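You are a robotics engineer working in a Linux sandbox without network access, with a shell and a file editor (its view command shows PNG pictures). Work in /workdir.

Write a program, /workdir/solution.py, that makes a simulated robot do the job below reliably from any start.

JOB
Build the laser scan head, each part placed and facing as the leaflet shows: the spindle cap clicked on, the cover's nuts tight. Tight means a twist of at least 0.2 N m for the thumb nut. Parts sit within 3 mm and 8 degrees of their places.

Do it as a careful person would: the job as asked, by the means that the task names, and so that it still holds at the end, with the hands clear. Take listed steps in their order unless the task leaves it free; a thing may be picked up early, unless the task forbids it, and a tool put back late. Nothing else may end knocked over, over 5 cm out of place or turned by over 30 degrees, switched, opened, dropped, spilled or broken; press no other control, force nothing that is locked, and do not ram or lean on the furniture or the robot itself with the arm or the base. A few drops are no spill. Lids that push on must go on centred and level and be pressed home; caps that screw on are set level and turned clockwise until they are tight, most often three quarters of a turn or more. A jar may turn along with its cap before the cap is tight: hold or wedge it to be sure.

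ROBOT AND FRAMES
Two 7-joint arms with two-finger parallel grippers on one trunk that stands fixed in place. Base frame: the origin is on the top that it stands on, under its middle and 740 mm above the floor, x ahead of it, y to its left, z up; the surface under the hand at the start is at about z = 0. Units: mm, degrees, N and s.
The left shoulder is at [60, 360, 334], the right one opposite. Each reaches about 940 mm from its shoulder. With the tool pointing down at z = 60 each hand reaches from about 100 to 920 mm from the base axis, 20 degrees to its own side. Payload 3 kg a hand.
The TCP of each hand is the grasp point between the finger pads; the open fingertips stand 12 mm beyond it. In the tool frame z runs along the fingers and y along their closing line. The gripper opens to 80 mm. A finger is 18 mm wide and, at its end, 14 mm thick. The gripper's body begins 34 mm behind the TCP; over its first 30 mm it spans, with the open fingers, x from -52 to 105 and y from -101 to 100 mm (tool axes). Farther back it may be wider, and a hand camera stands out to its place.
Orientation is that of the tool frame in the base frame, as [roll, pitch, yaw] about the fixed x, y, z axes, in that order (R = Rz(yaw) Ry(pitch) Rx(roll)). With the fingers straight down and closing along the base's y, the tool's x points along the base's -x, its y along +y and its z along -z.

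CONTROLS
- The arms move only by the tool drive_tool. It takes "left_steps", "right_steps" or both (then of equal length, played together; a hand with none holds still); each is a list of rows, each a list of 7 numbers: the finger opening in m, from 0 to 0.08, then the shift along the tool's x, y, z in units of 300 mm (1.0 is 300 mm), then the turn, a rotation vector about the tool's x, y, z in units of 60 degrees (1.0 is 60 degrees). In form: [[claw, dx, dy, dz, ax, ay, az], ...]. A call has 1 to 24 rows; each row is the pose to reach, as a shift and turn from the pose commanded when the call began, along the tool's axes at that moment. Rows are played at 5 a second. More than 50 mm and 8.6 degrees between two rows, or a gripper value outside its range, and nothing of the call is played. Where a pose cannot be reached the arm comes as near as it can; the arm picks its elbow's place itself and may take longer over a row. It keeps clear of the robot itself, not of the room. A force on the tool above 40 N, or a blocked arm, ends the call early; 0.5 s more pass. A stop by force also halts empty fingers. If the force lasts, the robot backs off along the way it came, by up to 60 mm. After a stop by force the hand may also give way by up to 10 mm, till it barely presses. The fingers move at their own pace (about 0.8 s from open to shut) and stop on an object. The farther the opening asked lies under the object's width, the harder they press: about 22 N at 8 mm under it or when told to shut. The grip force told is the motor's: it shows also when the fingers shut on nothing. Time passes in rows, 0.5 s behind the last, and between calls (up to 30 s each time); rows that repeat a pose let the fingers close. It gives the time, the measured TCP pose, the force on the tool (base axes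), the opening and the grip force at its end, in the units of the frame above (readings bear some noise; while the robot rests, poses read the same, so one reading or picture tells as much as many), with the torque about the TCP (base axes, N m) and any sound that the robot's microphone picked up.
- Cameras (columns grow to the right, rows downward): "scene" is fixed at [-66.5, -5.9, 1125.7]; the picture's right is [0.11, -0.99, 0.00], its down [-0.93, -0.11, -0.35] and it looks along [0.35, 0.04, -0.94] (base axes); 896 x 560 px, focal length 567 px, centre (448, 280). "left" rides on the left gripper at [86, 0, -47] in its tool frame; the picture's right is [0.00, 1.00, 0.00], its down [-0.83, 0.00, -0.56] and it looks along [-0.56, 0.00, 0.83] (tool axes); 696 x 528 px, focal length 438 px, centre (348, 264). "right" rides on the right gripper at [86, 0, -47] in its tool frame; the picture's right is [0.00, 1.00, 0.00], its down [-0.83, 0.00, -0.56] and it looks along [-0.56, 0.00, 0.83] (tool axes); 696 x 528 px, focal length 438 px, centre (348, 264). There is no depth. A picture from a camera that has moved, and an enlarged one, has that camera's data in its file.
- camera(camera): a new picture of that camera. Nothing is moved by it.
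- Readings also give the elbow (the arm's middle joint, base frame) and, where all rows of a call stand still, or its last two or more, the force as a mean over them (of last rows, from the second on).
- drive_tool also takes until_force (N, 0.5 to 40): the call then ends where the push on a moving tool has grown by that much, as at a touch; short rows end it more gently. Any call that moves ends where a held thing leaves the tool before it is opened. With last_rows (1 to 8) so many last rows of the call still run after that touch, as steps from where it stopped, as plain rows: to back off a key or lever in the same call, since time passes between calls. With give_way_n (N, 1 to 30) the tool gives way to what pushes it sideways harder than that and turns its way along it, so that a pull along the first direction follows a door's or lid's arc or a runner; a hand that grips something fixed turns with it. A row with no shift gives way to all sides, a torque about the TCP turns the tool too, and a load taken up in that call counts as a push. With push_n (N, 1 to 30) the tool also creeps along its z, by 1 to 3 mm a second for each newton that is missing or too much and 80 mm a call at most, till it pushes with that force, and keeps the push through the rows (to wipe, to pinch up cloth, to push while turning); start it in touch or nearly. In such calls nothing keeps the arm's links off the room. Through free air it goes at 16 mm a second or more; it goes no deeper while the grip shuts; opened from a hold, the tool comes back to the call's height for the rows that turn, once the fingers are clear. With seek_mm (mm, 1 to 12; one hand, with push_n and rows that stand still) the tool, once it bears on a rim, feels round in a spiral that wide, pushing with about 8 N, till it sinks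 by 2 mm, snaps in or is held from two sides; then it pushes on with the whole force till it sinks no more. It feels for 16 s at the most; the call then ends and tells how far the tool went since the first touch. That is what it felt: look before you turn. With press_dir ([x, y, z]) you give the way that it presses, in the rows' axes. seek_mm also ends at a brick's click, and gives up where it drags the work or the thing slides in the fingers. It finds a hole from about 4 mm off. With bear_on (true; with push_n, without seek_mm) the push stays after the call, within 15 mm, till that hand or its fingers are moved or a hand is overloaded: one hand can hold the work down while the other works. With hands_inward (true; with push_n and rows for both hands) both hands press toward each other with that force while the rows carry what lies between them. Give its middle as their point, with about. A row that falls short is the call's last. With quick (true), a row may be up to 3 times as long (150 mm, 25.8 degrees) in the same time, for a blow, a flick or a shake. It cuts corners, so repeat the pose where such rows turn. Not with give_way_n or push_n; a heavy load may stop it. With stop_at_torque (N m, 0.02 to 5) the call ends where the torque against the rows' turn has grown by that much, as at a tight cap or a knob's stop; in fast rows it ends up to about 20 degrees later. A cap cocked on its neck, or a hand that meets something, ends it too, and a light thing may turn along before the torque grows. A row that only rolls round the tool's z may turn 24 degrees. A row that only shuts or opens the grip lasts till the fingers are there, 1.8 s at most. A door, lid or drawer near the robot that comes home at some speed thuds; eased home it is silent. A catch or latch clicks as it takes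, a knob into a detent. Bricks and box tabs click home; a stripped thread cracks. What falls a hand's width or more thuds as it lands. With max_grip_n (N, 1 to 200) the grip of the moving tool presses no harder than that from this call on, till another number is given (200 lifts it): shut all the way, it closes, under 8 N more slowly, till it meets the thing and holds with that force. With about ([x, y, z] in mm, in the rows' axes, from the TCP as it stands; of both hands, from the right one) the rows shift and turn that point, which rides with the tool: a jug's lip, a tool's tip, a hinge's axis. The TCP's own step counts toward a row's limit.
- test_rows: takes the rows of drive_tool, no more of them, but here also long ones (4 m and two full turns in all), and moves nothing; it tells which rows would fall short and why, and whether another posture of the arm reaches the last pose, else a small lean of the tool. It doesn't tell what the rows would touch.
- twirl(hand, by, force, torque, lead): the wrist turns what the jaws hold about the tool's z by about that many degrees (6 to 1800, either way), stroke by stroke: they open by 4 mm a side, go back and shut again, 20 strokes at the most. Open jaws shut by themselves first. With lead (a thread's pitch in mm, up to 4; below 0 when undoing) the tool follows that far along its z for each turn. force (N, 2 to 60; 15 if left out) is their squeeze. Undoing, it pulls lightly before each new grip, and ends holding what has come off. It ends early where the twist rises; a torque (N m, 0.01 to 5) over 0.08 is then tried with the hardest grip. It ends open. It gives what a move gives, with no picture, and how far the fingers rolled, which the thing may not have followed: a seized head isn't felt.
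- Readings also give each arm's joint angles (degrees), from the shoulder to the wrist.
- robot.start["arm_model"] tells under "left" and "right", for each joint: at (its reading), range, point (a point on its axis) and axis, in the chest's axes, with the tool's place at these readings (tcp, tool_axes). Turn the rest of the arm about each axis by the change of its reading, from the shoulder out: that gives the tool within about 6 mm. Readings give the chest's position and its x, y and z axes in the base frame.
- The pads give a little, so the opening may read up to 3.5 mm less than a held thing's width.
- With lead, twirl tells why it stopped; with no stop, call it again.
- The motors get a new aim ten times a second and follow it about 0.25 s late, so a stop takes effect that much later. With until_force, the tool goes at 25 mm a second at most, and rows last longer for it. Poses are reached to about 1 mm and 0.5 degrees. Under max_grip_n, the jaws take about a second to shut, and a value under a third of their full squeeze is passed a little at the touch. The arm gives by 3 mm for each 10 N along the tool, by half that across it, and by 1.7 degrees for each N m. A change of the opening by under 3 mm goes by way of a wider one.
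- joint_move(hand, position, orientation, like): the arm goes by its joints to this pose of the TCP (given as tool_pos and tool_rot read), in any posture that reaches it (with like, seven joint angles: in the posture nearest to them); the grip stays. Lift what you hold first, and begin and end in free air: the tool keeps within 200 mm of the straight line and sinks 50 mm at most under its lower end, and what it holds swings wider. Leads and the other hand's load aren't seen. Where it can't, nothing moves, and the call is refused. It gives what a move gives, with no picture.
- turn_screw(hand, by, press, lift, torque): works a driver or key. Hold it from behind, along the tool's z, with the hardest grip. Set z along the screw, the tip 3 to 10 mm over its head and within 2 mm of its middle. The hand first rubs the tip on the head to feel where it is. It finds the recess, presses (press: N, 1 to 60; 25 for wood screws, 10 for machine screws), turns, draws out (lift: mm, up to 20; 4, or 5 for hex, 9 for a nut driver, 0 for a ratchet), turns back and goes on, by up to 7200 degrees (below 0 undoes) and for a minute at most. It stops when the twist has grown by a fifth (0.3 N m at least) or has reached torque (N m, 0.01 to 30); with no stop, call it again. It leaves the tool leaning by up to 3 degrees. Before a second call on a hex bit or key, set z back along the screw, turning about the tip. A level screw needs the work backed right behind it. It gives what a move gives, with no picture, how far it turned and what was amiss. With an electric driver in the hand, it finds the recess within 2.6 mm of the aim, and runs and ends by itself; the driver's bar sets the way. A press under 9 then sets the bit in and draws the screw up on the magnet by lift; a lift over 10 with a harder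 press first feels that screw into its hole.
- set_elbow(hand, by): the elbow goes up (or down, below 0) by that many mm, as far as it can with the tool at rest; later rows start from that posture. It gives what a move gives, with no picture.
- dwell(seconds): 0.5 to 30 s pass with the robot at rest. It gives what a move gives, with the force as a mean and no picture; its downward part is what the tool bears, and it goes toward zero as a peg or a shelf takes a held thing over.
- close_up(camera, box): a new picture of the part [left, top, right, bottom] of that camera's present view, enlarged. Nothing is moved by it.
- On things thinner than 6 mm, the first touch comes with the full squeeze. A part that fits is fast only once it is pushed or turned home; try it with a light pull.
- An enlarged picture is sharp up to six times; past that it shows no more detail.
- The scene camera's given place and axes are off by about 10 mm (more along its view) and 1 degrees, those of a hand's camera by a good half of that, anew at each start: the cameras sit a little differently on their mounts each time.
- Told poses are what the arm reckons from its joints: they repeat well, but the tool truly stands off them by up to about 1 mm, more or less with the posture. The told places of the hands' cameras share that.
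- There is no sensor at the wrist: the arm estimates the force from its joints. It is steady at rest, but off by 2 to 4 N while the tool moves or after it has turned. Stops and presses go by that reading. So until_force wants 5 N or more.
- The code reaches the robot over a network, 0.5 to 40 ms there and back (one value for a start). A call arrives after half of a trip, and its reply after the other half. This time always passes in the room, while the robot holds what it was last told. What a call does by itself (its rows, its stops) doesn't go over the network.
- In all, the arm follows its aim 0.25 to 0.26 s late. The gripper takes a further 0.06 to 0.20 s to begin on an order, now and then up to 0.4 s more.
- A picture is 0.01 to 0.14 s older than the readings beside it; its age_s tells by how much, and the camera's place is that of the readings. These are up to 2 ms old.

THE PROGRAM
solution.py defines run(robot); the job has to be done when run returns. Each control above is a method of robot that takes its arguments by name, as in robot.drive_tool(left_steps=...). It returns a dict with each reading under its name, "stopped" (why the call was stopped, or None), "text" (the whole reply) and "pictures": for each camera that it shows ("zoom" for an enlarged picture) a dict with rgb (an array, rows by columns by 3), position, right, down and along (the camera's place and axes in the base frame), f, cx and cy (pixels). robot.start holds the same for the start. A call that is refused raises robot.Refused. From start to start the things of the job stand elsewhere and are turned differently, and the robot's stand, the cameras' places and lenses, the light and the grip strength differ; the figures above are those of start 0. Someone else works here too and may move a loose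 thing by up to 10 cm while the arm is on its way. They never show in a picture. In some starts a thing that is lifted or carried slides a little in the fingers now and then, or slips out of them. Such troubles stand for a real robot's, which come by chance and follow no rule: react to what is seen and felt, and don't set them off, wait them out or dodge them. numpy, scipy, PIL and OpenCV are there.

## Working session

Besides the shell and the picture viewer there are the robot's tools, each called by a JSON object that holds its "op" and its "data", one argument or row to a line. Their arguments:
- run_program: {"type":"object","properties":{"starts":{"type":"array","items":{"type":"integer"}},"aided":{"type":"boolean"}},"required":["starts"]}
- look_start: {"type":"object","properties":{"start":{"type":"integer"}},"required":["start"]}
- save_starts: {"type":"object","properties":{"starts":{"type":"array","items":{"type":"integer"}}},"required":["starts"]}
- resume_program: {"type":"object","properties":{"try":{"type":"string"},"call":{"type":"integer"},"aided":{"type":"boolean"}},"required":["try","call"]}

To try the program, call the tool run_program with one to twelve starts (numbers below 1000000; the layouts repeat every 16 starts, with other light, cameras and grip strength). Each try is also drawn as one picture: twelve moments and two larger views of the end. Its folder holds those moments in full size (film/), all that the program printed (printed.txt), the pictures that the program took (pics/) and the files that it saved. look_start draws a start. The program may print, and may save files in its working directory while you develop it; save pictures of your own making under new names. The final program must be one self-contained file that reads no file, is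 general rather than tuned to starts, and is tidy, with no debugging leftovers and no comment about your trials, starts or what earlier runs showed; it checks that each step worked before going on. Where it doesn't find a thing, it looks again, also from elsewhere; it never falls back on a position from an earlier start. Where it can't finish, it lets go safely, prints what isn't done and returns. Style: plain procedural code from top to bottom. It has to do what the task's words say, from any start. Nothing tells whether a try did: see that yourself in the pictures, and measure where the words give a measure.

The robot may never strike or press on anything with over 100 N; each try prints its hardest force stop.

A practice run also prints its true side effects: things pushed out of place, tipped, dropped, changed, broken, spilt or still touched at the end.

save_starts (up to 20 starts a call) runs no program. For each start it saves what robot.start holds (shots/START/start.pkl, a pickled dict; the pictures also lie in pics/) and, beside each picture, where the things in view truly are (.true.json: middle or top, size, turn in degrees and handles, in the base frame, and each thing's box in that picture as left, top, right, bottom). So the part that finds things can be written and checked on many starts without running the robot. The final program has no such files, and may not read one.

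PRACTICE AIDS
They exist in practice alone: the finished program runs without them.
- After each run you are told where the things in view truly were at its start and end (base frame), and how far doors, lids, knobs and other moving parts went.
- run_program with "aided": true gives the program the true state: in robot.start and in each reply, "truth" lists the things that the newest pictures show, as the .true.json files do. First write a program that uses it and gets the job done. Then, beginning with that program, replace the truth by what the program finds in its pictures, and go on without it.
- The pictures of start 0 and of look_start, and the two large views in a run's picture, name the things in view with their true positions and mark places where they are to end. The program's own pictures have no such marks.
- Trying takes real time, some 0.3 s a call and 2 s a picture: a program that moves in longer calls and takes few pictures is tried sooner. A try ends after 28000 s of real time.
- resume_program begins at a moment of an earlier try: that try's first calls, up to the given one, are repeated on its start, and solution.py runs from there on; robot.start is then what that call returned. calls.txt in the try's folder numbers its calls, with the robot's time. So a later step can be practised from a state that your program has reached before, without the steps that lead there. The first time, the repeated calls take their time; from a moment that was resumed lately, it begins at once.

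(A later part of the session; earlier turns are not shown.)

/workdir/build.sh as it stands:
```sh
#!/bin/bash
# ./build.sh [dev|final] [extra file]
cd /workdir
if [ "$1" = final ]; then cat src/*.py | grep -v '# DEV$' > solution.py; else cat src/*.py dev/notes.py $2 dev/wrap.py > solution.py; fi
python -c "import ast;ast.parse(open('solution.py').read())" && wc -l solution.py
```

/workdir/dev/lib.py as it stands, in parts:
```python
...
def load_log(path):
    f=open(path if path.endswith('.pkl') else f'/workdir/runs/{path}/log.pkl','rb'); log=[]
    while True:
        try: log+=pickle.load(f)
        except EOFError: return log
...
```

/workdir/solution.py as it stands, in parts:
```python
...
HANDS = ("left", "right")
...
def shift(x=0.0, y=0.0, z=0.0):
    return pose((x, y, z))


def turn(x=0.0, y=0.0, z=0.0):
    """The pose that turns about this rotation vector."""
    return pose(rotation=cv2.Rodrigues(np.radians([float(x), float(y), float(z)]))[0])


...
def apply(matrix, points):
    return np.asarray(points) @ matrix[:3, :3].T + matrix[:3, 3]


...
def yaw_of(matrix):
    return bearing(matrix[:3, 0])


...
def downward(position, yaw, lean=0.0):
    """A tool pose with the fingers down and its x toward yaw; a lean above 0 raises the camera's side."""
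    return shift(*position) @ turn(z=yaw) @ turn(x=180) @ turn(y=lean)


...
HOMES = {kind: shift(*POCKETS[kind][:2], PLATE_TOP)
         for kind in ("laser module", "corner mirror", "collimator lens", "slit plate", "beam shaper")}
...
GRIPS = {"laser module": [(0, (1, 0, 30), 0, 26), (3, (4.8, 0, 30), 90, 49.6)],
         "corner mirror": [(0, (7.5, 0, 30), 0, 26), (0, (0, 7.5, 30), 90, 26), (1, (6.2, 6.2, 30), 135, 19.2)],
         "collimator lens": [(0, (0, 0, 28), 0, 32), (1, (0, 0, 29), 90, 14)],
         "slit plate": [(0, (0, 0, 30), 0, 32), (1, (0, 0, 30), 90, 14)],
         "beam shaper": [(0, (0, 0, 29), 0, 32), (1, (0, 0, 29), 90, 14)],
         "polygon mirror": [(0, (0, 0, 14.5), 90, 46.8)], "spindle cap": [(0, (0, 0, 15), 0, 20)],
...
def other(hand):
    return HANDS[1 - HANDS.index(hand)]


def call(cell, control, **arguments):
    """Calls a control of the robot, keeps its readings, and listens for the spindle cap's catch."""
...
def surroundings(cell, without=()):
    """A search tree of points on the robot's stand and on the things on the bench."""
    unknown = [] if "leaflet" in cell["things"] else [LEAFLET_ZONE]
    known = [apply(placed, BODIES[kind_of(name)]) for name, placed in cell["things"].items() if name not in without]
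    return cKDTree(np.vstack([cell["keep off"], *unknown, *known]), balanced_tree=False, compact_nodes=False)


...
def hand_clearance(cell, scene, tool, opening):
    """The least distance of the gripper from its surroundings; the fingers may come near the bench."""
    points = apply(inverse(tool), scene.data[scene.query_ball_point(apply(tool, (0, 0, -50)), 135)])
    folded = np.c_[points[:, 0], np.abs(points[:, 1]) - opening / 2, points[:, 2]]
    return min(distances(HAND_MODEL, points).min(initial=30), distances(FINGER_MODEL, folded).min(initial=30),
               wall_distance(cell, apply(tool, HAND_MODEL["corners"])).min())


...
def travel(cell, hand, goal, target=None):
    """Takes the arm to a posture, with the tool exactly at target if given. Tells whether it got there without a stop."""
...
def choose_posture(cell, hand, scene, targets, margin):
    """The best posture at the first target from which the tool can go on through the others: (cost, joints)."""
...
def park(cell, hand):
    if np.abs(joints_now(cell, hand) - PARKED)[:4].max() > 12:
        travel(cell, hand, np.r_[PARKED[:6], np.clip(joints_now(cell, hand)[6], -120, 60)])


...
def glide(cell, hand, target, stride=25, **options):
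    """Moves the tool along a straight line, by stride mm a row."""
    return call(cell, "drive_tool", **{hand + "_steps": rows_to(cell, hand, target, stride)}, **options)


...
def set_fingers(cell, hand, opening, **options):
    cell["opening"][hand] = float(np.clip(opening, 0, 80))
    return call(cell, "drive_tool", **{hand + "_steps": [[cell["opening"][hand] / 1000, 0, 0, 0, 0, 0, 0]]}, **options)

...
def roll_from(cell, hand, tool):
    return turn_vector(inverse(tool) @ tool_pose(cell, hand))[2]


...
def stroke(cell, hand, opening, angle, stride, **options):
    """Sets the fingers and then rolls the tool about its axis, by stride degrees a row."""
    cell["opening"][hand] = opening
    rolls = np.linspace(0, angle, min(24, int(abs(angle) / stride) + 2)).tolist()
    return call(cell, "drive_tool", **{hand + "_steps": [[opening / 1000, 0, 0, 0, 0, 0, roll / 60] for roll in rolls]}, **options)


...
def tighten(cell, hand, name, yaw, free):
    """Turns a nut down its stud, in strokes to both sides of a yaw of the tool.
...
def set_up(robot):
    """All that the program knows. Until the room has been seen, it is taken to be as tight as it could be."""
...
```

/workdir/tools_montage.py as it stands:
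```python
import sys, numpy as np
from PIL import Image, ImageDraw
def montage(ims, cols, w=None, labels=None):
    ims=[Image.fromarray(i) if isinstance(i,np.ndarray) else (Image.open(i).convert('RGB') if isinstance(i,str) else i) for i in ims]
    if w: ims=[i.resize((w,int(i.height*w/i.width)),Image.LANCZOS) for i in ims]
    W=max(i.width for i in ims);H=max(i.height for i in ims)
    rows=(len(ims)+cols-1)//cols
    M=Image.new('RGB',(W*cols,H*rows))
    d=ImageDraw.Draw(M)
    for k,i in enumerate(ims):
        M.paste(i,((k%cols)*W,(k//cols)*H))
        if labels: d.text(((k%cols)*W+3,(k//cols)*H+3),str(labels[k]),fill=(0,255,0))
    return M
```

```bash
cd /workdir && sed -n 1770,1985p solution.py; cat runs/036_start132/pics/472_*.json | head -c 700
```

```text
        lay_down(cell, hand)


def press_home(cell, hand, tool):
    """Lowers the held part till the tool stands at this pose; a cap stays just short of its catch. Tells whether it got there."""
    if cell["held"][hand][0] == "spindle cap":
        tool = shift(z=4) @ tool
    height, slack = np.inf, 1.6
    for _ in range(4):
        glide(cell, hand, shift(z=-1.5) @ tool, 2, until_force=10)
        before, height = height, tool_pose(cell, hand)[2, 3] - tool[2, 3]
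        if height < slack or height > before - 0.3 or not holds(cell, hand):
            break
    if height >= slack and holds(cell, hand):
        call(cell, "drive_tool", **{hand + "_steps": [[0] * 7] * 2}, push_n=10, seek_mm=4, press_dir=(-tool[2, :3]).tolist())
    return tool_pose(cell, hand)[2, 3] - tool[2, 3] < slack and holds(cell, hand)


# ---------------------------------------------------------------- making parts fast

def click_on(cell, hand, tool):
    """Presses the cap home with the shut fingertips, turned as in this tool pose, till its catch is heard to hold."""
    tip = apply(tool, (-9.5 * np.sign(tool[2, 0].round(1)), 0, 12))
    above = shift(*apply(cell["things"]["spindle cap"], (0, 0, 19)) - tip) @ tool
    glide(cell, hand, shift(z=9) @ above)
    set_fingers(cell, hand, 0)
    for force in (25, 30, 30, 30):
        glide(cell, hand, above, 3, until_force=10)
        call(cell, "drive_tool", **{hand + "_steps": [[0] * 7] * 4}, push_n=force, press_dir=(-tool[2, :3]).tolist())
        caught = "spindle cap" not in cell["loose"]
        glide(cell, hand, shift(z=9) @ above)
        if caught and "spindle cap" not in cell["loose"]:
            break


def roll_from(cell, hand, tool):
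    return turn_vector(inverse(tool) @ tool_pose(cell, hand))[2]


def roll_room(cell, hand, tool):
    """How far the hand, which is near this pose, can roll from it about its axis in one stroke: degrees back and forth."""
    scene, arm, ends = surroundings(cell, ["chassis", *HOMES]), cell["arms"][hand], []
    sense = arm["axes"][6] @ arm["tool"][:3, 2]
    limits = np.sort(sense * (arm["range"][6] + (12, -12) - joints_now(cell, hand)[6])) + roll_from(cell, hand, tool)
    for step, limit in zip((-5, 5), np.clip(limits, -140, 140)):
        angle = 0
        while (limit - angle) / step >= 1 and hand_clearance(cell, scene, tool @ turn(z=angle + step), 40) > 5:
            angle += step
        ends.append(angle)
    ends = max(ends[0], min(ends[1], 70) - 140), min(ends[1], max(ends[0], -70) + 140)
    return [next((angle for angle in np.linspace(end, 0, 6, endpoint=False) if can_glide(cell, hand, tool @ turn(z=angle))), 0)
            for end in ends]


def stroke(cell, hand, opening, angle, stride, **options):
    """Sets the fingers and then rolls the tool about its axis, by stride degrees a row."""
    cell["opening"][hand] = opening
    rolls = np.linspace(0, angle, min(24, int(abs(angle) / stride) + 2)).tolist()
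    return call(cell, "drive_tool", **{hand + "_steps": [[opening / 1000, 0, 0, 0, 0, 0, roll / 60] for roll in rolls]}, **options)


def thread_on(cell, hand, tool):
    """Sets the held nut on its stud and gives it a first turn, so that it catches. Tells whether the hand still has it."""
    glide(cell, hand, shift(z=2) @ tool, 1.5, until_force=6)
    stroke(cell, hand, 0, roll_room(cell, hand, tool_pose(cell, hand))[1], 10, about=[*cell["held"][hand][1][:2, 3].tolist(), 0])
    return holds(cell, hand)


def tighten(cell, hand, name, yaw, free):
    """Turns a nut down its stud, in strokes to both sides of a yaw of the tool.

    The nut runs free for at least so many degrees. It is tight when its twist has cut short three strokes running.
    """
    tool = downward(apply(cell["things"][name], GRIPS["thumb nut"][0][1]), yaw)
    back, forth = roll_room(cell, hand, tool)
    rolled, stops, hitches = 0, 0, 0
    while forth - back > 20 and rolled < 3300 and stops < 3 and hitches < 5:
        stroke(cell, hand, 38, back - roll_from(cell, hand, tool), 22)
        if max(np.divide(gap(tool_pose(cell, hand), tool @ turn(z=back)), (1, 3))) > 1:
            glide(cell, hand, tool @ turn(z=back))
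        start = roll_from(cell, hand, tool)
        feeling = {"stride": 7, "stop_at_torque": 0.35 if rolled < 2600 else 0.28}
        options = {"stride": 22} if rolled + forth - start < free else feeling
        stopped = stroke(cell, hand, 0, forth - start, **options)["stopped"]
        turned = roll_from(cell, hand, tool) - start
        rolled += max(turned, 20)
        stops = stops + 1 if "torque" in str(stopped) and turned < 35 else 0
        hitches += start > back + 10 or bool(stopped and "torque" not in stopped)
        if grip_width(cell, hand) < 20:
            break
        # The shut fingers centre the tool on the nut along their closing line.
        gripping = tool_pose(cell, hand)
        tool = shift(*(gripping[:2, 1] * np.clip((gripping[:3, 3] - tool[:3, 3]) @ gripping[:3, 1] / 2, -0.5, 0.5))) @ tool
    if stops == 3:
        cell["loose"].discard(name)
    else:
        cell["refused"].append((hand, tool))
    set_fingers(cell, hand, 38)


def fasten(cell, hand, name, tool, free=0):
    """Makes a part fast that stands between the open fingers, if it is one that needs this."""
    if name == "spindle cap":
        click_on(cell, hand, tool)
    elif name in FASTENERS:
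        tighten(cell, hand, name, yaw_of(tool), free)


# ---------------------------------------------------------------- installing parts

def is_home(cell, name, placed, slack=0):
    """Whether a part at this pose is in its place, or up to slack mm above it."""
    home = nearest_like(kind_of(name), cell["things"]["chassis"] @ HOMES[name], placed)
    offset = placed[:3, 3] - home[:3, 3]
    angle = tilt_of(placed) if SYMMETRY[kind_of(name)] > 2 else gap(placed, home)[1]
    return np.linalg.norm(offset[:2]) < 4 and -4 < offset[2] < 2.8 + slack and angle < 5


def withdraw(cell, hand, name, watched=False):
    """Lifts the hand from a part that it has left in its place, and checks that part by eye."""
    things = cell["things"]
    glide(cell, hand, shift(*UP) @ tool_pose(cell, hand))
    home = inverse(things["chassis"]) @ things.pop(name)
    views = take_bearings(cell, hand, watched)
    if views:
        things[name] = things["chassis"] @ home
        model = MODELS[kind_of(name)]
        placed, quality = fit(model, views, things[name], (1.5, 1.5, 1, 1, 1, 2), CLOSING_IN, screens_of(cell, name))
        if quality < 0.4 or not is_home(cell, name, placed):
            inspect(cell, name, apply(things[name], (0, 0, 15)))


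def seat(cell, hand):
    """Carries the held part to its place on the chassis, sets it in and makes it fast. If that fails, the hand keeps it."""
    name, things = cell["held"][hand][0], cell["things"]
    kind = kind_of(name)
    goal = carry(cell, hand, like_poses(kind, things["chassis"] @ HOMES[name]))
    if goal is None:
        return
    home = inverse(things["chassis"]) @ goal
    entry = ENTRIES.get(kind, RIM_TOP) - home[2, 3]

    def tool_at(height):
        return shift(z=height) @ things["chassis"] @ home @ inverse(cell["held"][hand][1])

    def lower_to(height):
        if not (holds_as_meant(cell, hand) and measure_hold(cell, hand, take_bearings(cell, hand, watched))):
            return False
        if kind == "thumb nut" and (tilt_of(cell["held"][hand][1]) < 175 or np.linalg.norm(cell["held"][hand][1][:2, 3]) > 2.5):
            return False
        return not glide(cell, hand, tool_at(height), until_force=15)["stopped"] and holds_as_meant(cell, hand)

    watched = False
    if kind == "clear cover":
        glide(cell, hand, tool_at(45), until_force=15)
        watched = bring_watcher(cell, other(hand), apply(goal, [(x, 0, 25) for x in (-STUD_X, STUD_X)]))
    for _ in range(3):
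        if not (lower_to(entry + 10) and lower_to(entry + 3)):
            return
        tool = tool_at(0)
        if (thread_on if kind == "thumb nut" else press_home)(cell, hand, tool):
            let_go(cell, hand, things["chassis"] @ home)
            fasten(cell, hand, name, tool, 1650)
            return withdraw(cell, hand, name, watched)
        glide(cell, hand, shift(z=entry + 25) @ tool_pose(cell, hand))


def move_part(cell, plan):
    """Picks a part up and seats it or sets it down as planned; if that fails, it is put back."""
    name, hand, things = plan["name"], plan["hand"], cell["things"]
    origin = things[name]
    if not pick(cell, plan):
        return
    if plan["deed"] == "seat":
        seat(cell, hand)
    elif set_down(cell, hand, [plan["goal"]]) and plan["deed"] == "turn":
        inspect(cell, name, (*apply(plan["goal"], WEIGHTS[kind_of(name)])[:2], 15))
    if holds(cell, hand):
        put_back(cell, hand, origin)
        things.pop(name, None)


def refasten(cell, plan):
    """Comes back to a part that is in its place but not yet fast."""
    name, hand, things = plan["name"], plan["hand"], cell["things"]
    if come_down(cell, plan):
        down = shift(z=(things["chassis"] @ HOMES[name])[2, 3] - things[name][2, 3])
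        things[name] = down @ things[name]
        fasten(cell, hand, name, things[name] @ plan["grip"])
        withdraw(cell, hand, name)


def install(cell, name):
    """Gets one part into its place, whatever happens to it on the way. Tells whether it is there."""
    things = cell["things"]
    for _ in range(20):
        if name not in things and not any(locate(cell, name) for _ in range(3)):
            return False
        if is_home(cell, name, things[name]) and name not in cell["loose"]:
            return True
        in_place = is_home(cell, name, things[name], FASTENERS.get(name, 0))
        plan = plan_seating(cell, name) if in_place else next_move(cell, name)
        if plan is None:
            cell["refused"].clear()
            del things[name]
        elif in_place:
            refasten(cell, plan)
        elif plan["deed"] == "push":
            push_cover(cell, plan)
        else:
            move_part(cell, plan)
    return False


# ---------------------------------------------------------------- the job
cat: 'runs/036_start132/pics/472_*.json': No such file or directory
```

```bash
cd /workdir && cat > dev/x_twist.py <<'E'


def run(robot):
    cell = set_up(robot)
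    cell["walls"] = [np.array([0, 1, 0, 530.0]), np.array([-1, 0, 0, 750.0])]

    def truth(camera="scene"):
        return robot.camera(camera=camera).get("truth") or []

    seen = truth()
    chassis = next(t for t in seen if "chassis" in t["name"])
    print(chassis)
    base = shift(*chassis["centre"][:2]) @ turn(z=chassis["yaw"])
    cell["things"]["chassis"] = base
    for name in HOMES:
        cell["things"][name] = base @ HOMES[name]
    for name in ("thumb nut 1", "thumb nut 2"):
        spot = apply(cell["things"][name], GRIPS["thumb nut"][0][1])

        def nut(camera):
            return min((t for t in truth(camera) if "nut" in t["name"]), key=lambda t: np.linalg.norm(np.subtract(t["centre"][:2], spot[:2])))

        best = None
        scene = surroundings(cell, ["chassis", *HOMES])
        for hand in HANDS:
            for yaw in range(0, 360, 20):
                tool = downward(spot, yaw)
                if min(hand_clearance(cell, scene, tool @ turn(z=a), 40) for a in (0, 15, 30)) < 8:
                    continue
                cost, posture = choose_posture(cell, hand, scene, [shift(z=85) @ tool, tool, tool @ turn(z=30)], 15)
                if np.isfinite(cost) and (best is None or cost < best[0]):
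                    best = cost, hand, tool, posture
        cost, hand, tool, posture = best
        park(cell, other(hand))
        print(name, hand, travel(cell, hand, posture, shift(z=85) @ tool))
        tool[:2, 3] = nut(hand)["centre"][:2]
        set_fingers(cell, hand, 44)
        glide(cell, hand, tool, 10, until_force=12)
        print("  yaw at first", nut(hand)["yaw"], "z", nut(hand)["centre"][2])
        for grip in (0, 14, 20, 200):
            stroke(cell, hand, 44, -roll_from(cell, hand, tool), 10)
            options = {"max_grip_n": grip} if grip else {}
            call(cell, "drive_tool", **{hand + "_steps": [[0.044 if not grip else 0, 0, 0, 0, 0, 0, 0]] * 10}, **options)
            out = []
            for _ in range(4):
                r = call(cell, "drive_tool", **{hand + "_steps": [[0.044 if not grip else 0, 0, 0, 0, 0, 0, k * 1.0 / 60] for k in (1, 2, 3, 4)]})
                out.append((r[hand + "_moment"][2], nut(hand)["yaw"]))
            print("  grip", r[hand + "_gripper_force"], "width", r[hand + "_grip_width"], "(moment z, true yaw):", out)
        set_fingers(cell, hand, 44)
        glide(cell, hand, shift(z=85) @ tool)
        park(cell, hand)
E
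python - <<'E'
import json,glob
print(json.load(open(glob.glob('/workdir/shots/0/pics/*scene.true.json')[0] if glob.glob('/workdir/shots/0/pics/*scene.true.json') else glob.glob('/workdir/shots/0/**/*.true.json',recursive=True)[0]))[0] if True else '')
E
cat solution_final_v1.py dev/x_twist.py > solution.py; for s in 035_start126 036_start128 036_start131 036_start132; do tail -1 runs/$s/calls.txt; done
```

```text
497 792.7 s joint_move
552 859.5 s joint_move
867 1183.7 s joint_move
474 707.7 s joint_moveTraceback (most recent call last):
  File "<stdin>", line 2, in <module>
KeyError: 0
```

```bash
cd /workdir && f=$(find shots/0 -name '*scene*.true.json' | head -1); head -c 900 $f; echo; cat dev/tr.py
```

```text
{"time_s": 0.0, "things": [{"name": "scan head chassis", "centre": [218.0, -58.0, 36.0], "size": [280.0, 170.0, 72.0], "yaw": 170.0, "tilt": 0, "foot_top_z": [0.0, 72.0], "box": [426, 267, 542, 424]}, {"name": "laser module", "centre": [358.0, 304.0, 21.0], "size": [50.0, 26.0, 41.0], "yaw": 80.0, "tilt": 0, "foot_top_z": [0.0, 41.0], "box": [309, 250, 337, 272]}, {"name": "collimator lens", "centre": [252.0, 109.0, 21.0], "size": [14.0, 32.0, 41.0], "yaw": -53.0, "tilt": 0, "foot_top_z": [0.0, 41.0], "box": [399, 309, 414, 328]}, {"name": "slit plate", "centre": [145.0, 120.0, 21.0], "size": [14.0, 32.0, 42.0], "yaw": -14.0, "tilt": 0, "foot_top_z": [0.0, 42.0], "box": [384, 361, 403, 376]}, {"name": "beam shaper", "centre": [237.0, 336.0, 18.0], "size": [14.0, 32.0, 36.0], "yaw": -7.0, "tilt": 0, "foot_top_z": [0.0, 36.0], "box": [286, 306, 306, 320]}, {"name": "corner mirror", "centre
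"""dev/tr.py RUN name a b : truth of a thing over calls"""
exec(open('/workdir/dev/lib.py').read())
run=sys.argv[1]; log=load_log(run); n=first_call(run)+sum(isinstance(r,str) for _,_,r in log)-1; last=None
for name,a,r in log:
    n+=not isinstance(r,str)
    if int(sys.argv[3])<=n<=int(sys.argv[4]) and not isinstance(r,str):
        t=[t for t in r.get('truth') or [] if sys.argv[2] in t['name']]
        s=str([{k:v for k,v in x.items() if k not in('box','name','size')} for x in t])
        if t and s!=last: print(n,name,s[:420]); last=s
```

{"op": "resume_program", "data": {
  "try": "036_start132",
  "call": 474,
  "aided": true
}}

```text
start 132: the program crashed; ended at 708 s after 0 calls; force stops 1, the hardest at 40 N; side effects: none; picture: runs/037_start132/film.png
truly, at the start (base frame, mm): scan head chassis middle [283.0, -35.0, 36.0], turned 77.0 degrees; laser module middle [471.0, 71.0, 21.0], turned 135.0 degrees; collimator lens middle [444.0, 216.0, 21.0], turned 22.0 degrees; slit plate middle [504.0, 174.0, 21.0], turned 71.0 degrees; beam shaper middle [502.0, -34.0, 18.0], turned 38.0 degrees; corner mirror middle [245.0, 229.0, 20.0], turned -102.0 degrees; scan lens middle [368.0, 254.0, 18.0], turned 75.0 degrees; sloped mirror middle [227.0, 331.0, 18.0], turned 174.0 degrees; beam sensor middle [186.0, 170.0, 16.0], turned -163.0 degrees; polygon mirror middle [485.0, -130.0, 7.0], turned 174.0 degrees; clear cover middle [340.0, -486.0, 12.0], turned -177.0 degrees; spindle cap middle [539.0, 341.0, 8.0], turned -99.0 degrees; thumb nut middle [365.0, -308.0, 9.0], turned -4.0 degrees; thumb nut middle [420.0, -267.0, 9.0], turned -143.0 degrees; leaflet middle [655.0, -44.0, 133.0], turned -86.0 degrees
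truly, at the end (base frame, mm): scan head chassis middle [283.0, -34.0, 36.0], turned 77.0 degrees; laser module middle [217.0, -104.0, 35.0], turned 77.0 degrees; collimator lens middle [228.0, -54.0, 35.0], turned -103.0 degrees; slit plate middle [236.0, -17.0, 35.0], turned -103.0 degrees; beam shaper middle [245.0, 20.0, 32.0], turned 77.0 degrees; corner mirror middle [255.0, 65.0, 34.0], turned 77.0 degrees; scan lens middle [321.0, -30.0, 32.0], turned 77.0 degrees; sloped mirror middle [309.0, -83.0, 32.0], turned 77.0 degrees; beam sensor middle [312.0, -134.0, 30.0], turned 77.0 degrees; polygon mirror middle [336.0, 36.0, 39.0], turned 137.0 degrees; clear cover middle [283.0, -34.0, 74.0], turned -103.0 degrees; spindle cap middle [336.0, 36.0, 54.0], turned -149.0 degrees; thumb nut middle [255.0, -159.0, 75.0], turned 167.0 degrees; thumb nut middle [312.0, 91.0, 75.0], turned 69.0 degrees
Traceback (most recent call last):
  File "solution.py", line 2032, in run
    cell = set_up(robot)
  File "solution.py", line 1992, in set_up
    "offsets": {hand: camera_offset(start, hand) for hand in HANDS},
                      ~~~~~~~~~~~~~^^^^^^^^^^^^^
  File "solution.py", line 802, in camera_offset
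    return np.array(start["pictures"][hand]["position"]) - apply(tool, LENS)
                    ~~~~~~~~~~~~~~~~~^^^^^^
KeyError: 'left'
```

```bash
cd /workdir && python - <<'E'
s=open('dev/x_twist.py').read()
s=s.replace("    cell = set_up(robot)\n","    robot.start['pictures'] = {hand: robot.camera(camera=hand)['pictures'][hand] for hand in HANDS}\n    cell = set_up(robot)\n")
open('dev/x_twist.py','w').write(s)
E
cat solution_final_v1.py dev/x_twist.py > solution.py
```

```text
(no output)
```

{"op": "resume_program", "data": {
  "try": "036_start132",
  "call": 474,
  "aided": true
}}

```text
start 132: the program ran to its end; ended at 819 s after 105 calls; force stops 0; side effects: none; picture: runs/038_start132/film.png
truly, at the start (base frame, mm): scan head chassis middle [283.0, -35.0, 36.0], turned 77.0 degrees; laser module middle [471.0, 71.0, 21.0], turned 135.0 degrees; collimator lens middle [444.0, 216.0, 21.0], turned 22.0 degrees; slit plate middle [504.0, 174.0, 21.0], turned 71.0 degrees; beam shaper middle [502.0, -34.0, 18.0], turned 38.0 degrees; corner mirror middle [245.0, 229.0, 20.0], turned -102.0 degrees; scan lens middle [368.0, 254.0, 18.0], turned 75.0 degrees; sloped mirror middle [227.0, 331.0, 18.0], turned 174.0 degrees; beam sensor middle [186.0, 170.0, 16.0], turned -163.0 degrees; polygon mirror middle [485.0, -130.0, 7.0], turned 174.0 degrees; clear cover middle [340.0, -486.0, 12.0], turned -177.0 degrees; spindle cap middle [539.0, 341.0, 8.0], turned -99.0 degrees; thumb nut middle [365.0, -308.0, 9.0], turned -4.0 degrees; thumb nut middle [420.0, -267.0, 9.0], turned -143.0 degrees; leaflet middle [655.0, -44.0, 133.0], turned -86.0 degrees
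truly, at the end (base frame, mm): scan head chassis middle [284.0, -34.0, 36.0], turned 77.0 degrees; laser module middle [217.0, -104.0, 35.0], turned 77.0 degrees; collimator lens middle [228.0, -54.0, 35.0], turned -103.0 degrees; slit plate middle [237.0, -17.0, 35.0], turned -103.0 degrees; beam shaper middle [245.0, 20.0, 32.0], turned 77.0 degrees; corner mirror middle [255.0, 65.0, 34.0], turned 77.0 degrees; scan lens middle [321.0, -30.0, 32.0], turned 77.0 degrees; sloped mirror middle [309.0, -83.0, 32.0], turned 77.0 degrees; beam sensor middle [312.0, -134.0, 30.0], turned 77.0 degrees; polygon mirror middle [337.0, 36.0, 39.0], turned 137.0 degrees; clear cover middle [284.0, -34.0, 74.0], turned -103.0 degrees; spindle cap middle [336.0, 36.0, 54.0], turned -149.0 degrees; thumb nut middle [255.0, -159.0, 75.0], turned 165.0 degrees; thumb nut middle [312.0, 91.0, 75.0], turned 66.0 degrees
{'name': 'scan head chassis', 'centre': [283.0, -34.0, 36.0], 'size': [280.0, 170.0, 72.0], 'yaw': 77.0, 'tilt': 0, 'foot_top_z': [0.0, 72.0]}
thumb nut 1 right True
  yaw at first 69.0 z 75.0
  grip 0.1 width 44.5 (moment z, true yaw): [(0.2, 69.0), (0.1, 69.0), (0.13, 69.0), (-0.04, 69.0)]
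  grip 12.7 width 26.6 (moment z, true yaw): [(0.08, 69.0), (0.04, 69.0), (-0.02, 69.0), (0.12, 69.0)]
  grip 18.3 width 26.5 (moment z, true yaw): [(0.1, 69.0), (0.11, 69.0), (0.1, 69.0), (0.04, 69.0)]
  grip 43.2 width 26.2 (moment z, true yaw): [(0.42, 67.0), (0.19, 66.0), (0.2, 66.0), (0.02, 66.0)]
thumb nut 2 left True
  yaw at first 167.0 z 75.0
  grip 0.0 width 44.5 (moment z, true yaw): [(0.01, 167.0), (-0.04, 167.0), (0.04, 167.0), (-0.08, 167.0)]
  grip 14.6 width 26.6 (moment z, true yaw): [(0.09, 167.0), (0.14, 167.0), (-0.07, 167.0), (-0.05, 167.0)]
  grip 19.3 width 26.5 (moment z, true yaw): [(0.14, 167.0), (0.12, 167.0), (0.05, 167.0), (0.09, 167.0)]
  grip 43.1 width 26.2 (moment z, true yaw): [(0.4, 166.0), (0.31, 166.0), (0.31, 165.0), (0.09, 165.0)]
```

```bash
cd /workdir && cat dev/nuts.py; cat > /tmp/g.py <<'E'
exec(open('/workdir/dev/lib.py').read())
import glob,os
for d in sorted(glob.glob('/workdir/runs/03[124]_start*')):
    run=os.path.basename(d)
    try: log=load_log(run)
    except Exception as e: print(run,'no log'); continue
    g={h:max([r.get(h+'_gripper_force',0) or 0 for _,_,r in log if not isinstance(r,str)]) for h in ('left','right')}
    print(run,g,open(d+'/calls.txt').read().split('\n')[-1] or open(d+'/calls.txt').read().split('\n')[-2]); del log
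E
python /tmp/g.py
```

```text
"""total true turn of each nut from when it was set on its stud"""
exec(open('/workdir/dev/lib.py').read())
for d in sorted(glob.glob(f'/workdir/runs/{sys.argv[1]}*/log.pkl')):
    log=load_log(d); out=[]; cur=None
    for k,(n,a,r) in enumerate(log):
        if isinstance(r,str) or n!='drive_tool': continue
        h='left' if 'left_steps' in a else 'right'; rows=np.array(a[h+'_steps']); p=np.array(r[h+'_tool_pos'])
        t=[t for t in r.get('truth') or [] if 'nut' in t['name'] and np.linalg.norm(np.array(t['centre'])-p)<16 and t['centre'][2]>70]
        if not t:
            if cur and len(cur)>5: out.append(cur)
            cur=None; continue
        y=t[0]['yaw']
        if cur is None: cur=[(y,0,0,0)]; continue
        d_=(cur[-1][0]-y+30)%360-30
        if rows[-1,0]==0 and rows[-1,6]>.2: cur.append((y,cur[-1][1]+d_,d_,int(bool(r['stopped']))))
        else: cur[-1]=(y,cur[-1][1]+d_,*cur[-1][2:])
    print(d.split('/')[-2],[(c[-1][1],[(x[2],x[3]) for x in c[-3:]]) for c in out])
031_start100 {'left': 32.7, 'right': 32.8} 460 708.8 s joint_move
031_start101 {'left': 28.8, 'right': 28.6} 553 840.7 s joint_move
031_start102 {'left': 31.5, 'right': 32.0} 755 1097.9 s joint_move
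031_start103 {'left': 38.7, 'right': 38.5} 505 755.9 s joint_move
031_start106 {'left': 36.7, 'right': 36.6} 467 719.7 s joint_move
031_start96 {'left': 22.7, 'right': 22.5} 567 885.2 s joint_move
031_start97 {'left': 39.5, 'right': 39.8} 539 808.7 s joint_move
031_start98 {'left': 32.0, 'right': 31.5} 859 1298.3 s joint_move
031_start99 {'left': 36.0, 'right': 35.5} 557 810.2 s joint_move
032_start104 {'left': 21.6, 'right': 21.7} 619 917.5 s joint_move
032_start107 {'left': 23.7, 'right': 23.6} 471 778.4 s joint_move
032_start108 {'left': 22.6, 'right': 23.0} 499 783.9 s joint_move
032_start109 {'left': 36.8, 'right': 36.6} 485 822.8 s joint_move
032_start110 {'left': 37.6, 'right': 37.5} 494 804.4 s joint_move
032_start111 {'left': 41.8, 'right': 41.7} 495 813.1 s joint_move
032_start114 {'left': 45.8, 'right': 45.9} 642 931.4 s joint_move
034_start112 {'left': 31.6, 'right': 31.6} 606 946.3 s joint_move
034_start113 {'left': 30.7, 'right': 31.0} 530 836.6 s joint_move
034_start116 {'left': 45.6, 'right': 45.7} 466 714.8 s joint_move
034_start117 {'left': 28.8, 'right': 28.8} 462 738.6 s joint_move
034_start118 {'left': 32.6, 'right': 32.8} 636 928.7 s joint_move
034_start119 {'left': 22.8, 'right': 22.8} 474 734.7 s joint_move
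034_start124 {'left': 25.7, 'right': 25.6} 512 850.6 s joint_move
034_start130 {'left': 34.7, 'right': 34.7} 608 916.6 s joint_move
```

```bash
cd /workdir && python - <<'E'
s=open('dev/x_twist.py').read()
a=s.index("        for grip in (0, 14, 20, 200):"); b=s.index("        set_fingers(cell, hand, 44)\n        glide(cell, hand, shift(z=85)")
s=s[:a]+'''        for opening, limit in ((44, 0.2), (44, 0.2), (0, 0.2), (0, 0.2), (0, 0.25), (0, 0.3), (0, 0.35), (0, 0.45)):
            stroke(cell, hand, 44, -10 - roll_from(cell, hand, tool), 10)
            stroke(cell, hand, 44, 10, 3)
            set_fingers(cell, hand, opening)
            before = roll_from(cell, hand, tool)
            r = stroke(cell, hand, opening, 22, 1, stop_at_torque=limit)
            print("  opening", opening, "limit", limit, "grip", r[hand + "_gripper_force"], "rolled %.1f" % (roll_from(cell, hand, tool) - before),
                  "stopped", bool(r["stopped"]), "moment", r[hand + "_moment"][2], "true yaw", nut(hand)["yaw"])
'''+s[b:]
open('dev/x_twist.py','w').write(s)
E
cat solution_final_v1.py dev/x_twist.py > solution.py
```

```text
(no output)
```

{"op": "resume_program", "data": {
  "try": "034_start119",
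  "call": 474,
  "aided": true
}}

```text
start 119: the program ran to its end; ended at 879 s after 105 calls; force stops 0; side effects: none; picture: runs/039_start119/film.png
truly, at the start (base frame, mm): scan head chassis middle [240.0, -13.0, 36.0], turned 8.0 degrees; laser module middle [381.0, 242.0, 21.0], turned 118.0 degrees; collimator lens middle [439.0, 260.0, 21.0], turned -36.0 degrees; slit plate middle [280.0, 256.0, 21.0], turned -13.0 degrees; beam shaper middle [461.0, -38.0, 18.0], turned -56.0 degrees; corner mirror middle [183.0, 254.0, 20.0], turned 59.0 degrees; scan lens middle [426.0, 35.0, 18.0], turned -14.0 degrees; sloped mirror middle [453.0, 118.0, 18.0], turned -172.0 degrees; beam sensor middle [391.0, 140.0, 16.0], turned 62.0 degrees; polygon mirror middle [491.0, -113.0, 7.0], turned -161.0 degrees; clear cover middle [291.0, -389.0, 12.0], turned -51.0 degrees; spindle cap middle [286.0, 142.0, 8.0], turned -164.0 degrees; thumb nut middle [493.0, -375.0, 9.0], turned -116.0 degrees; thumb nut middle [269.0, -189.0, 9.0], turned -125.0 degrees; leaflet middle [671.0, -14.0, 133.0], turned -90.0 degrees
truly, at the end (base frame, mm): scan head chassis middle [239.0, -12.0, 36.0], turned 8.0 degrees; laser module middle [151.0, 26.0, 35.0], turned 7.0 degrees; collimator lens middle [201.0, 33.0, 35.0], turned 8.0 degrees; slit plate middle [238.0, 39.0, 35.0], turned 8.0 degrees; beam shaper middle [276.0, 44.0, 32.0], turned 8.0 degrees; corner mirror middle [322.0, 50.0, 34.0], turned 7.0 degrees; scan lens middle [256.0, -46.0, 32.0], turned 8.0 degrees; sloped mirror middle [202.0, -53.0, 32.0], turned 8.0 degrees; beam sensor middle [156.0, -74.0, 30.0], turned 7.0 degrees; polygon mirror middle [323.0, -37.0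, 39.0], turned -172.0 degrees; clear cover middle [239.0, -12.0, 74.0], turned 7.0 degrees; spindle cap middle [323.0, -37.0, 54.0], turned 172.0 degrees; thumb nut middle [366.0, 5.0, 75.0], turned 134.0 degrees; thumb nut middle [112.0, -29.0, 75.0], turned 53.0 degrees
{'name': 'scan head chassis', 'centre': [239.0, -12.0, 36.0], 'size': [280.0, 170.0, 72.0], 'yaw': 8.0, 'tilt': 0, 'foot_top_z': [0.0, 72.0]}
thumb nut 1 right True
  yaw at first 134.0 z 75.0
  opening 44 limit 0.2 grip 0.1 rolled 4.1 stopped True moment 0.26 true yaw 134.0
  opening 44 limit 0.2 grip 0.0 rolled 11.8 stopped True moment 0.08 true yaw 134.0
  opening 0 limit 0.2 grip 22.0 rolled 0.9 stopped True moment 0.12 true yaw 134.0
  opening 0 limit 0.2 grip 21.5 rolled 3.1 stopped True moment 0.04 true yaw 134.0
  opening 0 limit 0.25 grip 22.4 rolled 22.0 stopped False moment -0.05 true yaw 134.0
  opening 0 limit 0.3 grip 22.1 rolled 22.0 stopped False moment -0.18 true yaw 134.0
  opening 0 limit 0.35 grip 22.6 rolled 5.6 stopped True moment 0.14 true yaw 134.0
  opening 0 limit 0.45 grip 22.5 rolled 22.0 stopped False moment -0.14 true yaw 134.0
thumb nut 2 left True
  yaw at first 54.0 z 75.0
  opening 44 limit 0.2 grip 0.1 rolled 21.8 stopped False moment 0.02 true yaw 54.0
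  opening 44 limit 0.2 grip 0.1 rolled 4.2 stopped True moment 0.17 true yaw 54.0
  opening 0 limit 0.2 grip 22.2 rolled 0.3 stopped True moment 0.07 true yaw 54.0
  opening 0 limit 0.2 grip 22.2 rolled 0.5 stopped True moment 0.04 true yaw 54.0
  opening 0 limit 0.25 grip 22.4 rolled 0.9 stopped True moment -0.08 true yaw 54.0
  opening 0 limit 0.3 grip 22.4 rolled 0.3 stopped True moment 0.03 true yaw 53.0
  opening 0 limit 0.35 grip 21.9 rolled 22.1 stopped False moment -0.11 true yaw 53.0
  opening 0 limit 0.45 grip 22.1 rolled 1.2 stopped True moment -0.02 true yaw 53.0
```

```bash
cd /workdir && python - <<'E'
s=open('dev/x_twist.py').read()
a=s.index("        for opening, limit in ("); b=s.index("        set_fingers(cell, hand, 44)\n        glide(cell, hand, shift(z=85)")
body='''        first = nut(hand)["yaw"]

        def past():
            return round((first - nut(hand)["yaw"] + 180) % 360 - 180)

        def moment():
            return np.mean([call(cell, "dwell", seconds=0.5)[hand + "_moment"][2] for _ in range(3)])

        def grip_limit(force):
            stroke(cell, hand, 40, -roll_from(cell, hand, tool) + 1e-3, 20, max_grip_n=force)

        def undo():
            grip_limit(200)
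            for _ in range(6):
                stroke(cell, hand, 40, 30 - roll_from(cell, hand, tool), 20)
                stroke(cell, hand, 0, -30, 7)
                if past() < -70:
                    break
            grip_limit(200)
            print("  undone to", past())

        undo()
        curve = []
        for k in range(30):
            if roll_from(cell, hand, tool) > 25:
                grip_limit(200)
            set_fingers(cell, hand, 0)
            r = stroke(cell, hand, 0, 5, 2.5)
            at_once, held = r[hand + "_moment"][2], moment()
            set_fingers(cell, hand, 40)
            free = moment()
            curve.append((past(), round(at_once - free, 2), round(held - free, 2)))
            if len(curve) > 4 and curve[-1][0] == curve[-4][0]:
                break
        print("  curve (angle, at once, held)", [tuple(map(float, c)) for c in curve])
        for force in (20, 20, 20, 15):
            undo()
            grip_limit(force)
            cell["loose"].add(name)
            cell["things"][name] = shift(*(tool[:2, 3] - spot[:2])) @ base @ HOMES[name]
            tighten(cell, hand, name, yaw_of(tool), 0)
            print("  grip", force, "tight" if name not in cell["loose"] else "NOT tight", "at", past())
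        grip_limit(200)
'''
open('dev/x_curve.py','w').write(s[:a]+body+s[b:])
E
cat solution_final_v1.py dev/x_curve.py > solution.py; grep -n "def set_fingers" -A10 solution.py
```

```text
789:def set_fingers(cell, hand, opening, **options):
790-    cell["opening"][hand] = float(np.clip(opening, 0, 80))
791-    return call(cell, "drive_tool", **{hand + "_steps": [[cell["opening"][hand] / 1000, 0, 0, 0, 0, 0, 0]]}, **options)
792-
793-# ---------------------------------------------------------------- pictures
794-
795-LENS = np.array([85.7, 0, -47.7])
796-SIGHT = np.array([-0.5616, 0, 0.8274])
797-
798-
799-def camera_offset(start, hand):
```

{"op": "resume_program", "data": {
  "try": "036_start132",
  "call": 474,
  "aided": true
}}

```text
start 132: the program ran to its end; ended at 2190 s after 921 calls; force stops 0; side effects: none; picture: runs/040_start132/film.png
truly, at the start (base frame, mm): scan head chassis middle [283.0, -35.0, 36.0], turned 77.0 degrees; laser module middle [471.0, 71.0, 21.0], turned 135.0 degrees; collimator lens middle [444.0, 216.0, 21.0], turned 22.0 degrees; slit plate middle [504.0, 174.0, 21.0], turned 71.0 degrees; beam shaper middle [502.0, -34.0, 18.0], turned 38.0 degrees; corner mirror middle [245.0, 229.0, 20.0], turned -102.0 degrees; scan lens middle [368.0, 254.0, 18.0], turned 75.0 degrees; sloped mirror middle [227.0, 331.0, 18.0], turned 174.0 degrees; beam sensor middle [186.0, 170.0, 16.0], turned -163.0 degrees; polygon mirror middle [485.0, -130.0, 7.0], turned 174.0 degrees; clear cover middle [340.0, -486.0, 12.0], turned -177.0 degrees; spindle cap middle [539.0, 341.0, 8.0], turned -99.0 degrees; thumb nut middle [365.0, -308.0, 9.0], turned -4.0 degrees; thumb nut middle [420.0, -267.0, 9.0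], turned -143.0 degrees; leaflet middle [655.0, -44.0, 133.0], turned -86.0 degrees
truly, at the end (base frame, mm): scan head chassis middle [281.0, -30.0, 36.0], turned 76.0 degrees; laser module middle [213.0, -98.0, 35.0], turned 76.0 degrees; collimator lens middle [225.0, -48.0, 35.0], turned -104.0 degrees; slit plate middle [235.0, -12.0, 35.0], turned -104.0 degrees; beam shaper middle [244.0, 25.0, 32.0], turned 76.0 degrees; corner mirror middle [255.0, 70.0, 34.0], turned 76.0 degrees; scan lens middle [319.0, -26.0, 32.0], turned 76.0 degrees; sloped mirror middle [306.0, -79.0, 32.0], turned 76.0 degrees; beam sensor middle [308.0, -130.0, 30.0], turned 76.0 degrees; polygon mirror middle [336.0, 39.0, 39.0], turned 136.0 degrees; clear cover middle [281.0, -29.0, 74.0], turned -104.0 degrees; spindle cap middle [336.0, 39.0, 54.0], turned -150.0 degrees; thumb nut middle [250.0, -154.0, 75.0], turned 169.0 degrees; thumb nut middle [313.0, 94.0, 75.0], turned 72.0 degrees
{'name': 'scan head chassis', 'centre': [283.0, -34.0, 36.0], 'size': [280.0, 170.0, 72.0], 'yaw': 77.0, 'tilt': 0, 'foot_top_z': [0.0, 72.0]}
thumb nut 1 right True
  yaw at first 69.0 z 75.0
  undone to -91
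  curve (angle, at once, held) [(-86.0, -0.01, -0.02), (-81.0, 0.01, 0.0), (-76.0, -0.01, -0.01), (-71.0, -0.01, -0.01), (-66.0, -0.01, -0.02), (-61.0, 0.01, 0.0), (-56.0, -0.03, -0.04), (-51.0, 0.01, 0.0), (-46.0, -0.02, -0.03), (-41.0, -0.01, -0.02), (-36.0, 0.08, 0.07), (-31.0, 0.09, 0.08), (-26.0, 0.16, 0.05), (-20.0, 0.23, 0.08), (-15.0, 0.23, 0.24), (-9.0, 0.28, 0.14), (-9.0, 0.22, 0.05), (-9.0, 0.05, -0.08), (-9.0, -0.03, -0.05)]
  undone to -94
  grip 20 tight at -2
  undone to -93
  grip 20 tight at 6
  undone to -79
  grip 20 tight at -4
  undone to -94
  grip 15 tight at -4
thumb nut 2 left True
  yaw at first 167.0 z 75.0
  undone to -90
  curve (angle, at once, held) [(-85.0, 0.02, 0.01), (-80.0, 0.04, 0.05), (-75.0, 0.04, 0.02), (-70.0, -0.03, -0.03), (-65.0, -0.04, -0.03), (-60.0, 0.06, 0.05), (-55.0, 0.08, 0.06), (-50.0, -0.01, -0.01), (-45.0, -0.04, -0.1), (-40.0, 0.02, 0.04), (-35.0, 0.11, 0.14), (-30.0, 0.06, 0.07), (-25.0, 0.02, -0.03), (-20.0, 0.14, 0.01), (-16.0, 0.17, 0.01), (-11.0, 0.41, 0.06), (-7.0, 0.28, 0.22), (-6.0, 0.38, 0.11), (-6.0, 0.28, 0.09), (-6.0, 0.18, -0.07), (-6.0, -0.12, -0.21)]
  undone to -95
  grip 20 tight at -7
  undone to -97
  grip 20 tight at -6
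  undone to -96
  grip 20 tight at -8
  undone to -97
  grip 15 tight at -2
```

```bash
cd /workdir; python - <<'E'
s=open('dev/x_curve.py').read()
s=s.replace('''            return round((first - nut(hand)["yaw"] + 180) % 360 - 180)''','''            seen = [t for t in call(cell, "dwell", seconds=0.5)["truth"] if "nut" in t["name"]]
            now = min(seen, key=lambda t: np.linalg.norm(np.subtract(t["centre"][:2], spot[:2])))
            return round((first - now["yaw"] + 180) % 360 - 180)''')
s=s.replace("for _ in range(3)])","for _ in range(1)])").replace("if past() < -70:","if past() < -55:")
a=s.index("        for force in (20, 20, 20, 15):"); b=s.index("        grip_limit(200)\n        set_fingers(cell, hand, 44)")
s=s[:a]+'''        for force in (3, 3):
            undo()
            grip_limit(force)
            ends = []
            for _ in range(5):
                stroke(cell, hand, 40, -20 - roll_from(cell, hand, tool), 20)
                set_fingers(cell, hand, 0)
                stroke(cell, hand, 0, 40, 3)
                ends.append(past())
            print("  light grip", force, "runs down to", ends)
'''+s[b:]
open('dev/x_curve2.py','w').write(s)
E
cat solution_final_v1.py dev/x_curve2.py > solution.py
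```

```text
(no output)
```

{"op": "resume_program", "data": {
  "try": "034_start119",
  "call": 474,
  "aided": true
}}

```text
start 119: the program ran to its end; ended at 1233 s after 385 calls; force stops 0; side effects: none; picture: runs/041_start119/film.png
truly, at the start (base frame, mm): scan head chassis middle [240.0, -13.0, 36.0], turned 8.0 degrees; laser module middle [381.0, 242.0, 21.0], turned 118.0 degrees; collimator lens middle [439.0, 260.0, 21.0], turned -36.0 degrees; slit plate middle [280.0, 256.0, 21.0], turned -13.0 degrees; beam shaper middle [461.0, -38.0, 18.0], turned -56.0 degrees; corner mirror middle [183.0, 254.0, 20.0], turned 59.0 degrees; scan lens middle [426.0, 35.0, 18.0], turned -14.0 degrees; sloped mirror middle [453.0, 118.0, 18.0], turned -172.0 degrees; beam sensor middle [391.0, 140.0, 16.0], turned 62.0 degrees; polygon mirror middle [491.0, -113.0, 7.0], turned -161.0 degrees; clear cover middle [291.0, -389.0, 12.0], turned -51.0 degrees; spindle cap middle [286.0, 142.0, 8.0], turned -164.0 degrees; thumb nut middle [493.0, -375.0, 9.0], turned -116.0 degrees; thumb nut middle [269.0, -189.0, 9.0], turned -125.0 degrees; leaflet middle [671.0, -14.0, 133.0], turned -90.0 degrees
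truly, at the end (base frame, mm): scan head chassis middle [239.0, -12.0, 36.0], turned 7.0 degrees; laser module middle [151.0, 27.0, 35.0], turned 7.0 degrees; collimator lens middle [201.0, 33.0, 35.0], turned 8.0 degrees; slit plate middle [238.0, 39.0, 35.0], turned 8.0 degrees; beam shaper middle [276.0, 43.0, 32.0], turned 7.0 degrees; corner mirror middle [322.0, 50.0, 34.0], turned 7.0 degrees; scan lens middle [256.0, -46.0, 32.0], turned 7.0 degrees; sloped mirror middle [202.0, -53.0, 32.0], turned 8.0 degrees; beam sensor middle [155.0, -73.0, 30.0], turned 7.0 degrees; polygon mirror middle [323.0, -37.0, 39.0], turned -173.0 degrees; clear cover middle [239.0, -12.0, 74.0], turned 7.0 degrees; spindle cap middle [323.0, -37.0, 54.0], turned 172.0 degrees; thumb nut middle [366.0, 4.0, 75.0], turned 162.0 degrees; thumb nut middle [112.0, -28.0, 75.0], turned 82.0 degrees
{'name': 'scan head chassis', 'centre': [239.0, -12.0, 36.0], 'size': [280.0, 170.0, 72.0], 'yaw': 8.0, 'tilt': 0, 'foot_top_z': [0.0, 72.0]}
thumb nut 1 right True
  yaw at first 134.0 z 75.0
  undone to -80
  curve (angle, at once, held) [(-75.0, -0.05, -0.02), (-70.0, -0.02, -0.04), (-65.0, -0.08, -0.07), (-60.0, 0.04, 0.04), (-55.0, 0.0, -0.04), (-50.0, 0.01, -0.01), (-45.0, -0.14, -0.14), (-40.0, -0.07, -0.02), (-35.0, 0.01, -0.03), (-30.0, 0.02, -0.01), (-26.0, 0.16, -0.07), (-24.0, 0.13, -0.02), (-19.0, 0.33, 0.03), (-14.0, 0.25, 0.1), (-10.0, 0.35, 0.2), (-5.0, 0.41, 0.29), (-5.0, 0.53, 0.24), (-4.0, 0.44, 0.21), (-4.0, -0.06, 0.05), (-4.0, 0.02, -0.07), (-4.0, -0.17, -0.21)]
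  undone to -83
  light grip 3 runs down to [-49, -29, -29, -29, -29]
  undone to -60
  light grip 3 runs down to [-38, -31, -31, -28, -28]
thumb nut 2 left True
  yaw at first 54.0 z 75.0
  undone to -60
  curve (angle, at once, held) [(-55.0, 0.01, -0.01), (-50.0, -0.11, -0.09), (-45.0, -0.08, -0.02), (-40.0, -0.04, -0.01), (-36.0, 0.06, 0.03), (-31.0, 0.09, -0.01), (-28.0, 0.06, -0.08), (-23.0, 0.02, 0.07), (-18.0, 0.15, 0.1), (-14.0, 0.32, 0.23), (-9.0, 0.24, 0.12), (-9.0, 0.12, 0.04), (-9.0, 0.24, 0.13), (-9.0, 0.0, -0.08)]
  undone to -63
  light grip 3 runs down to [-35, -36, -30, -29, -27]
  undone to -57
  light grip 3 runs down to [-31, -31, -32, -29, -28]
```

```bash
cd /workdir && ./build.sh final && cmp solution.py solution_final_v1.py && echo "final restored"
```

```text
2028 solution.py
final restored
```

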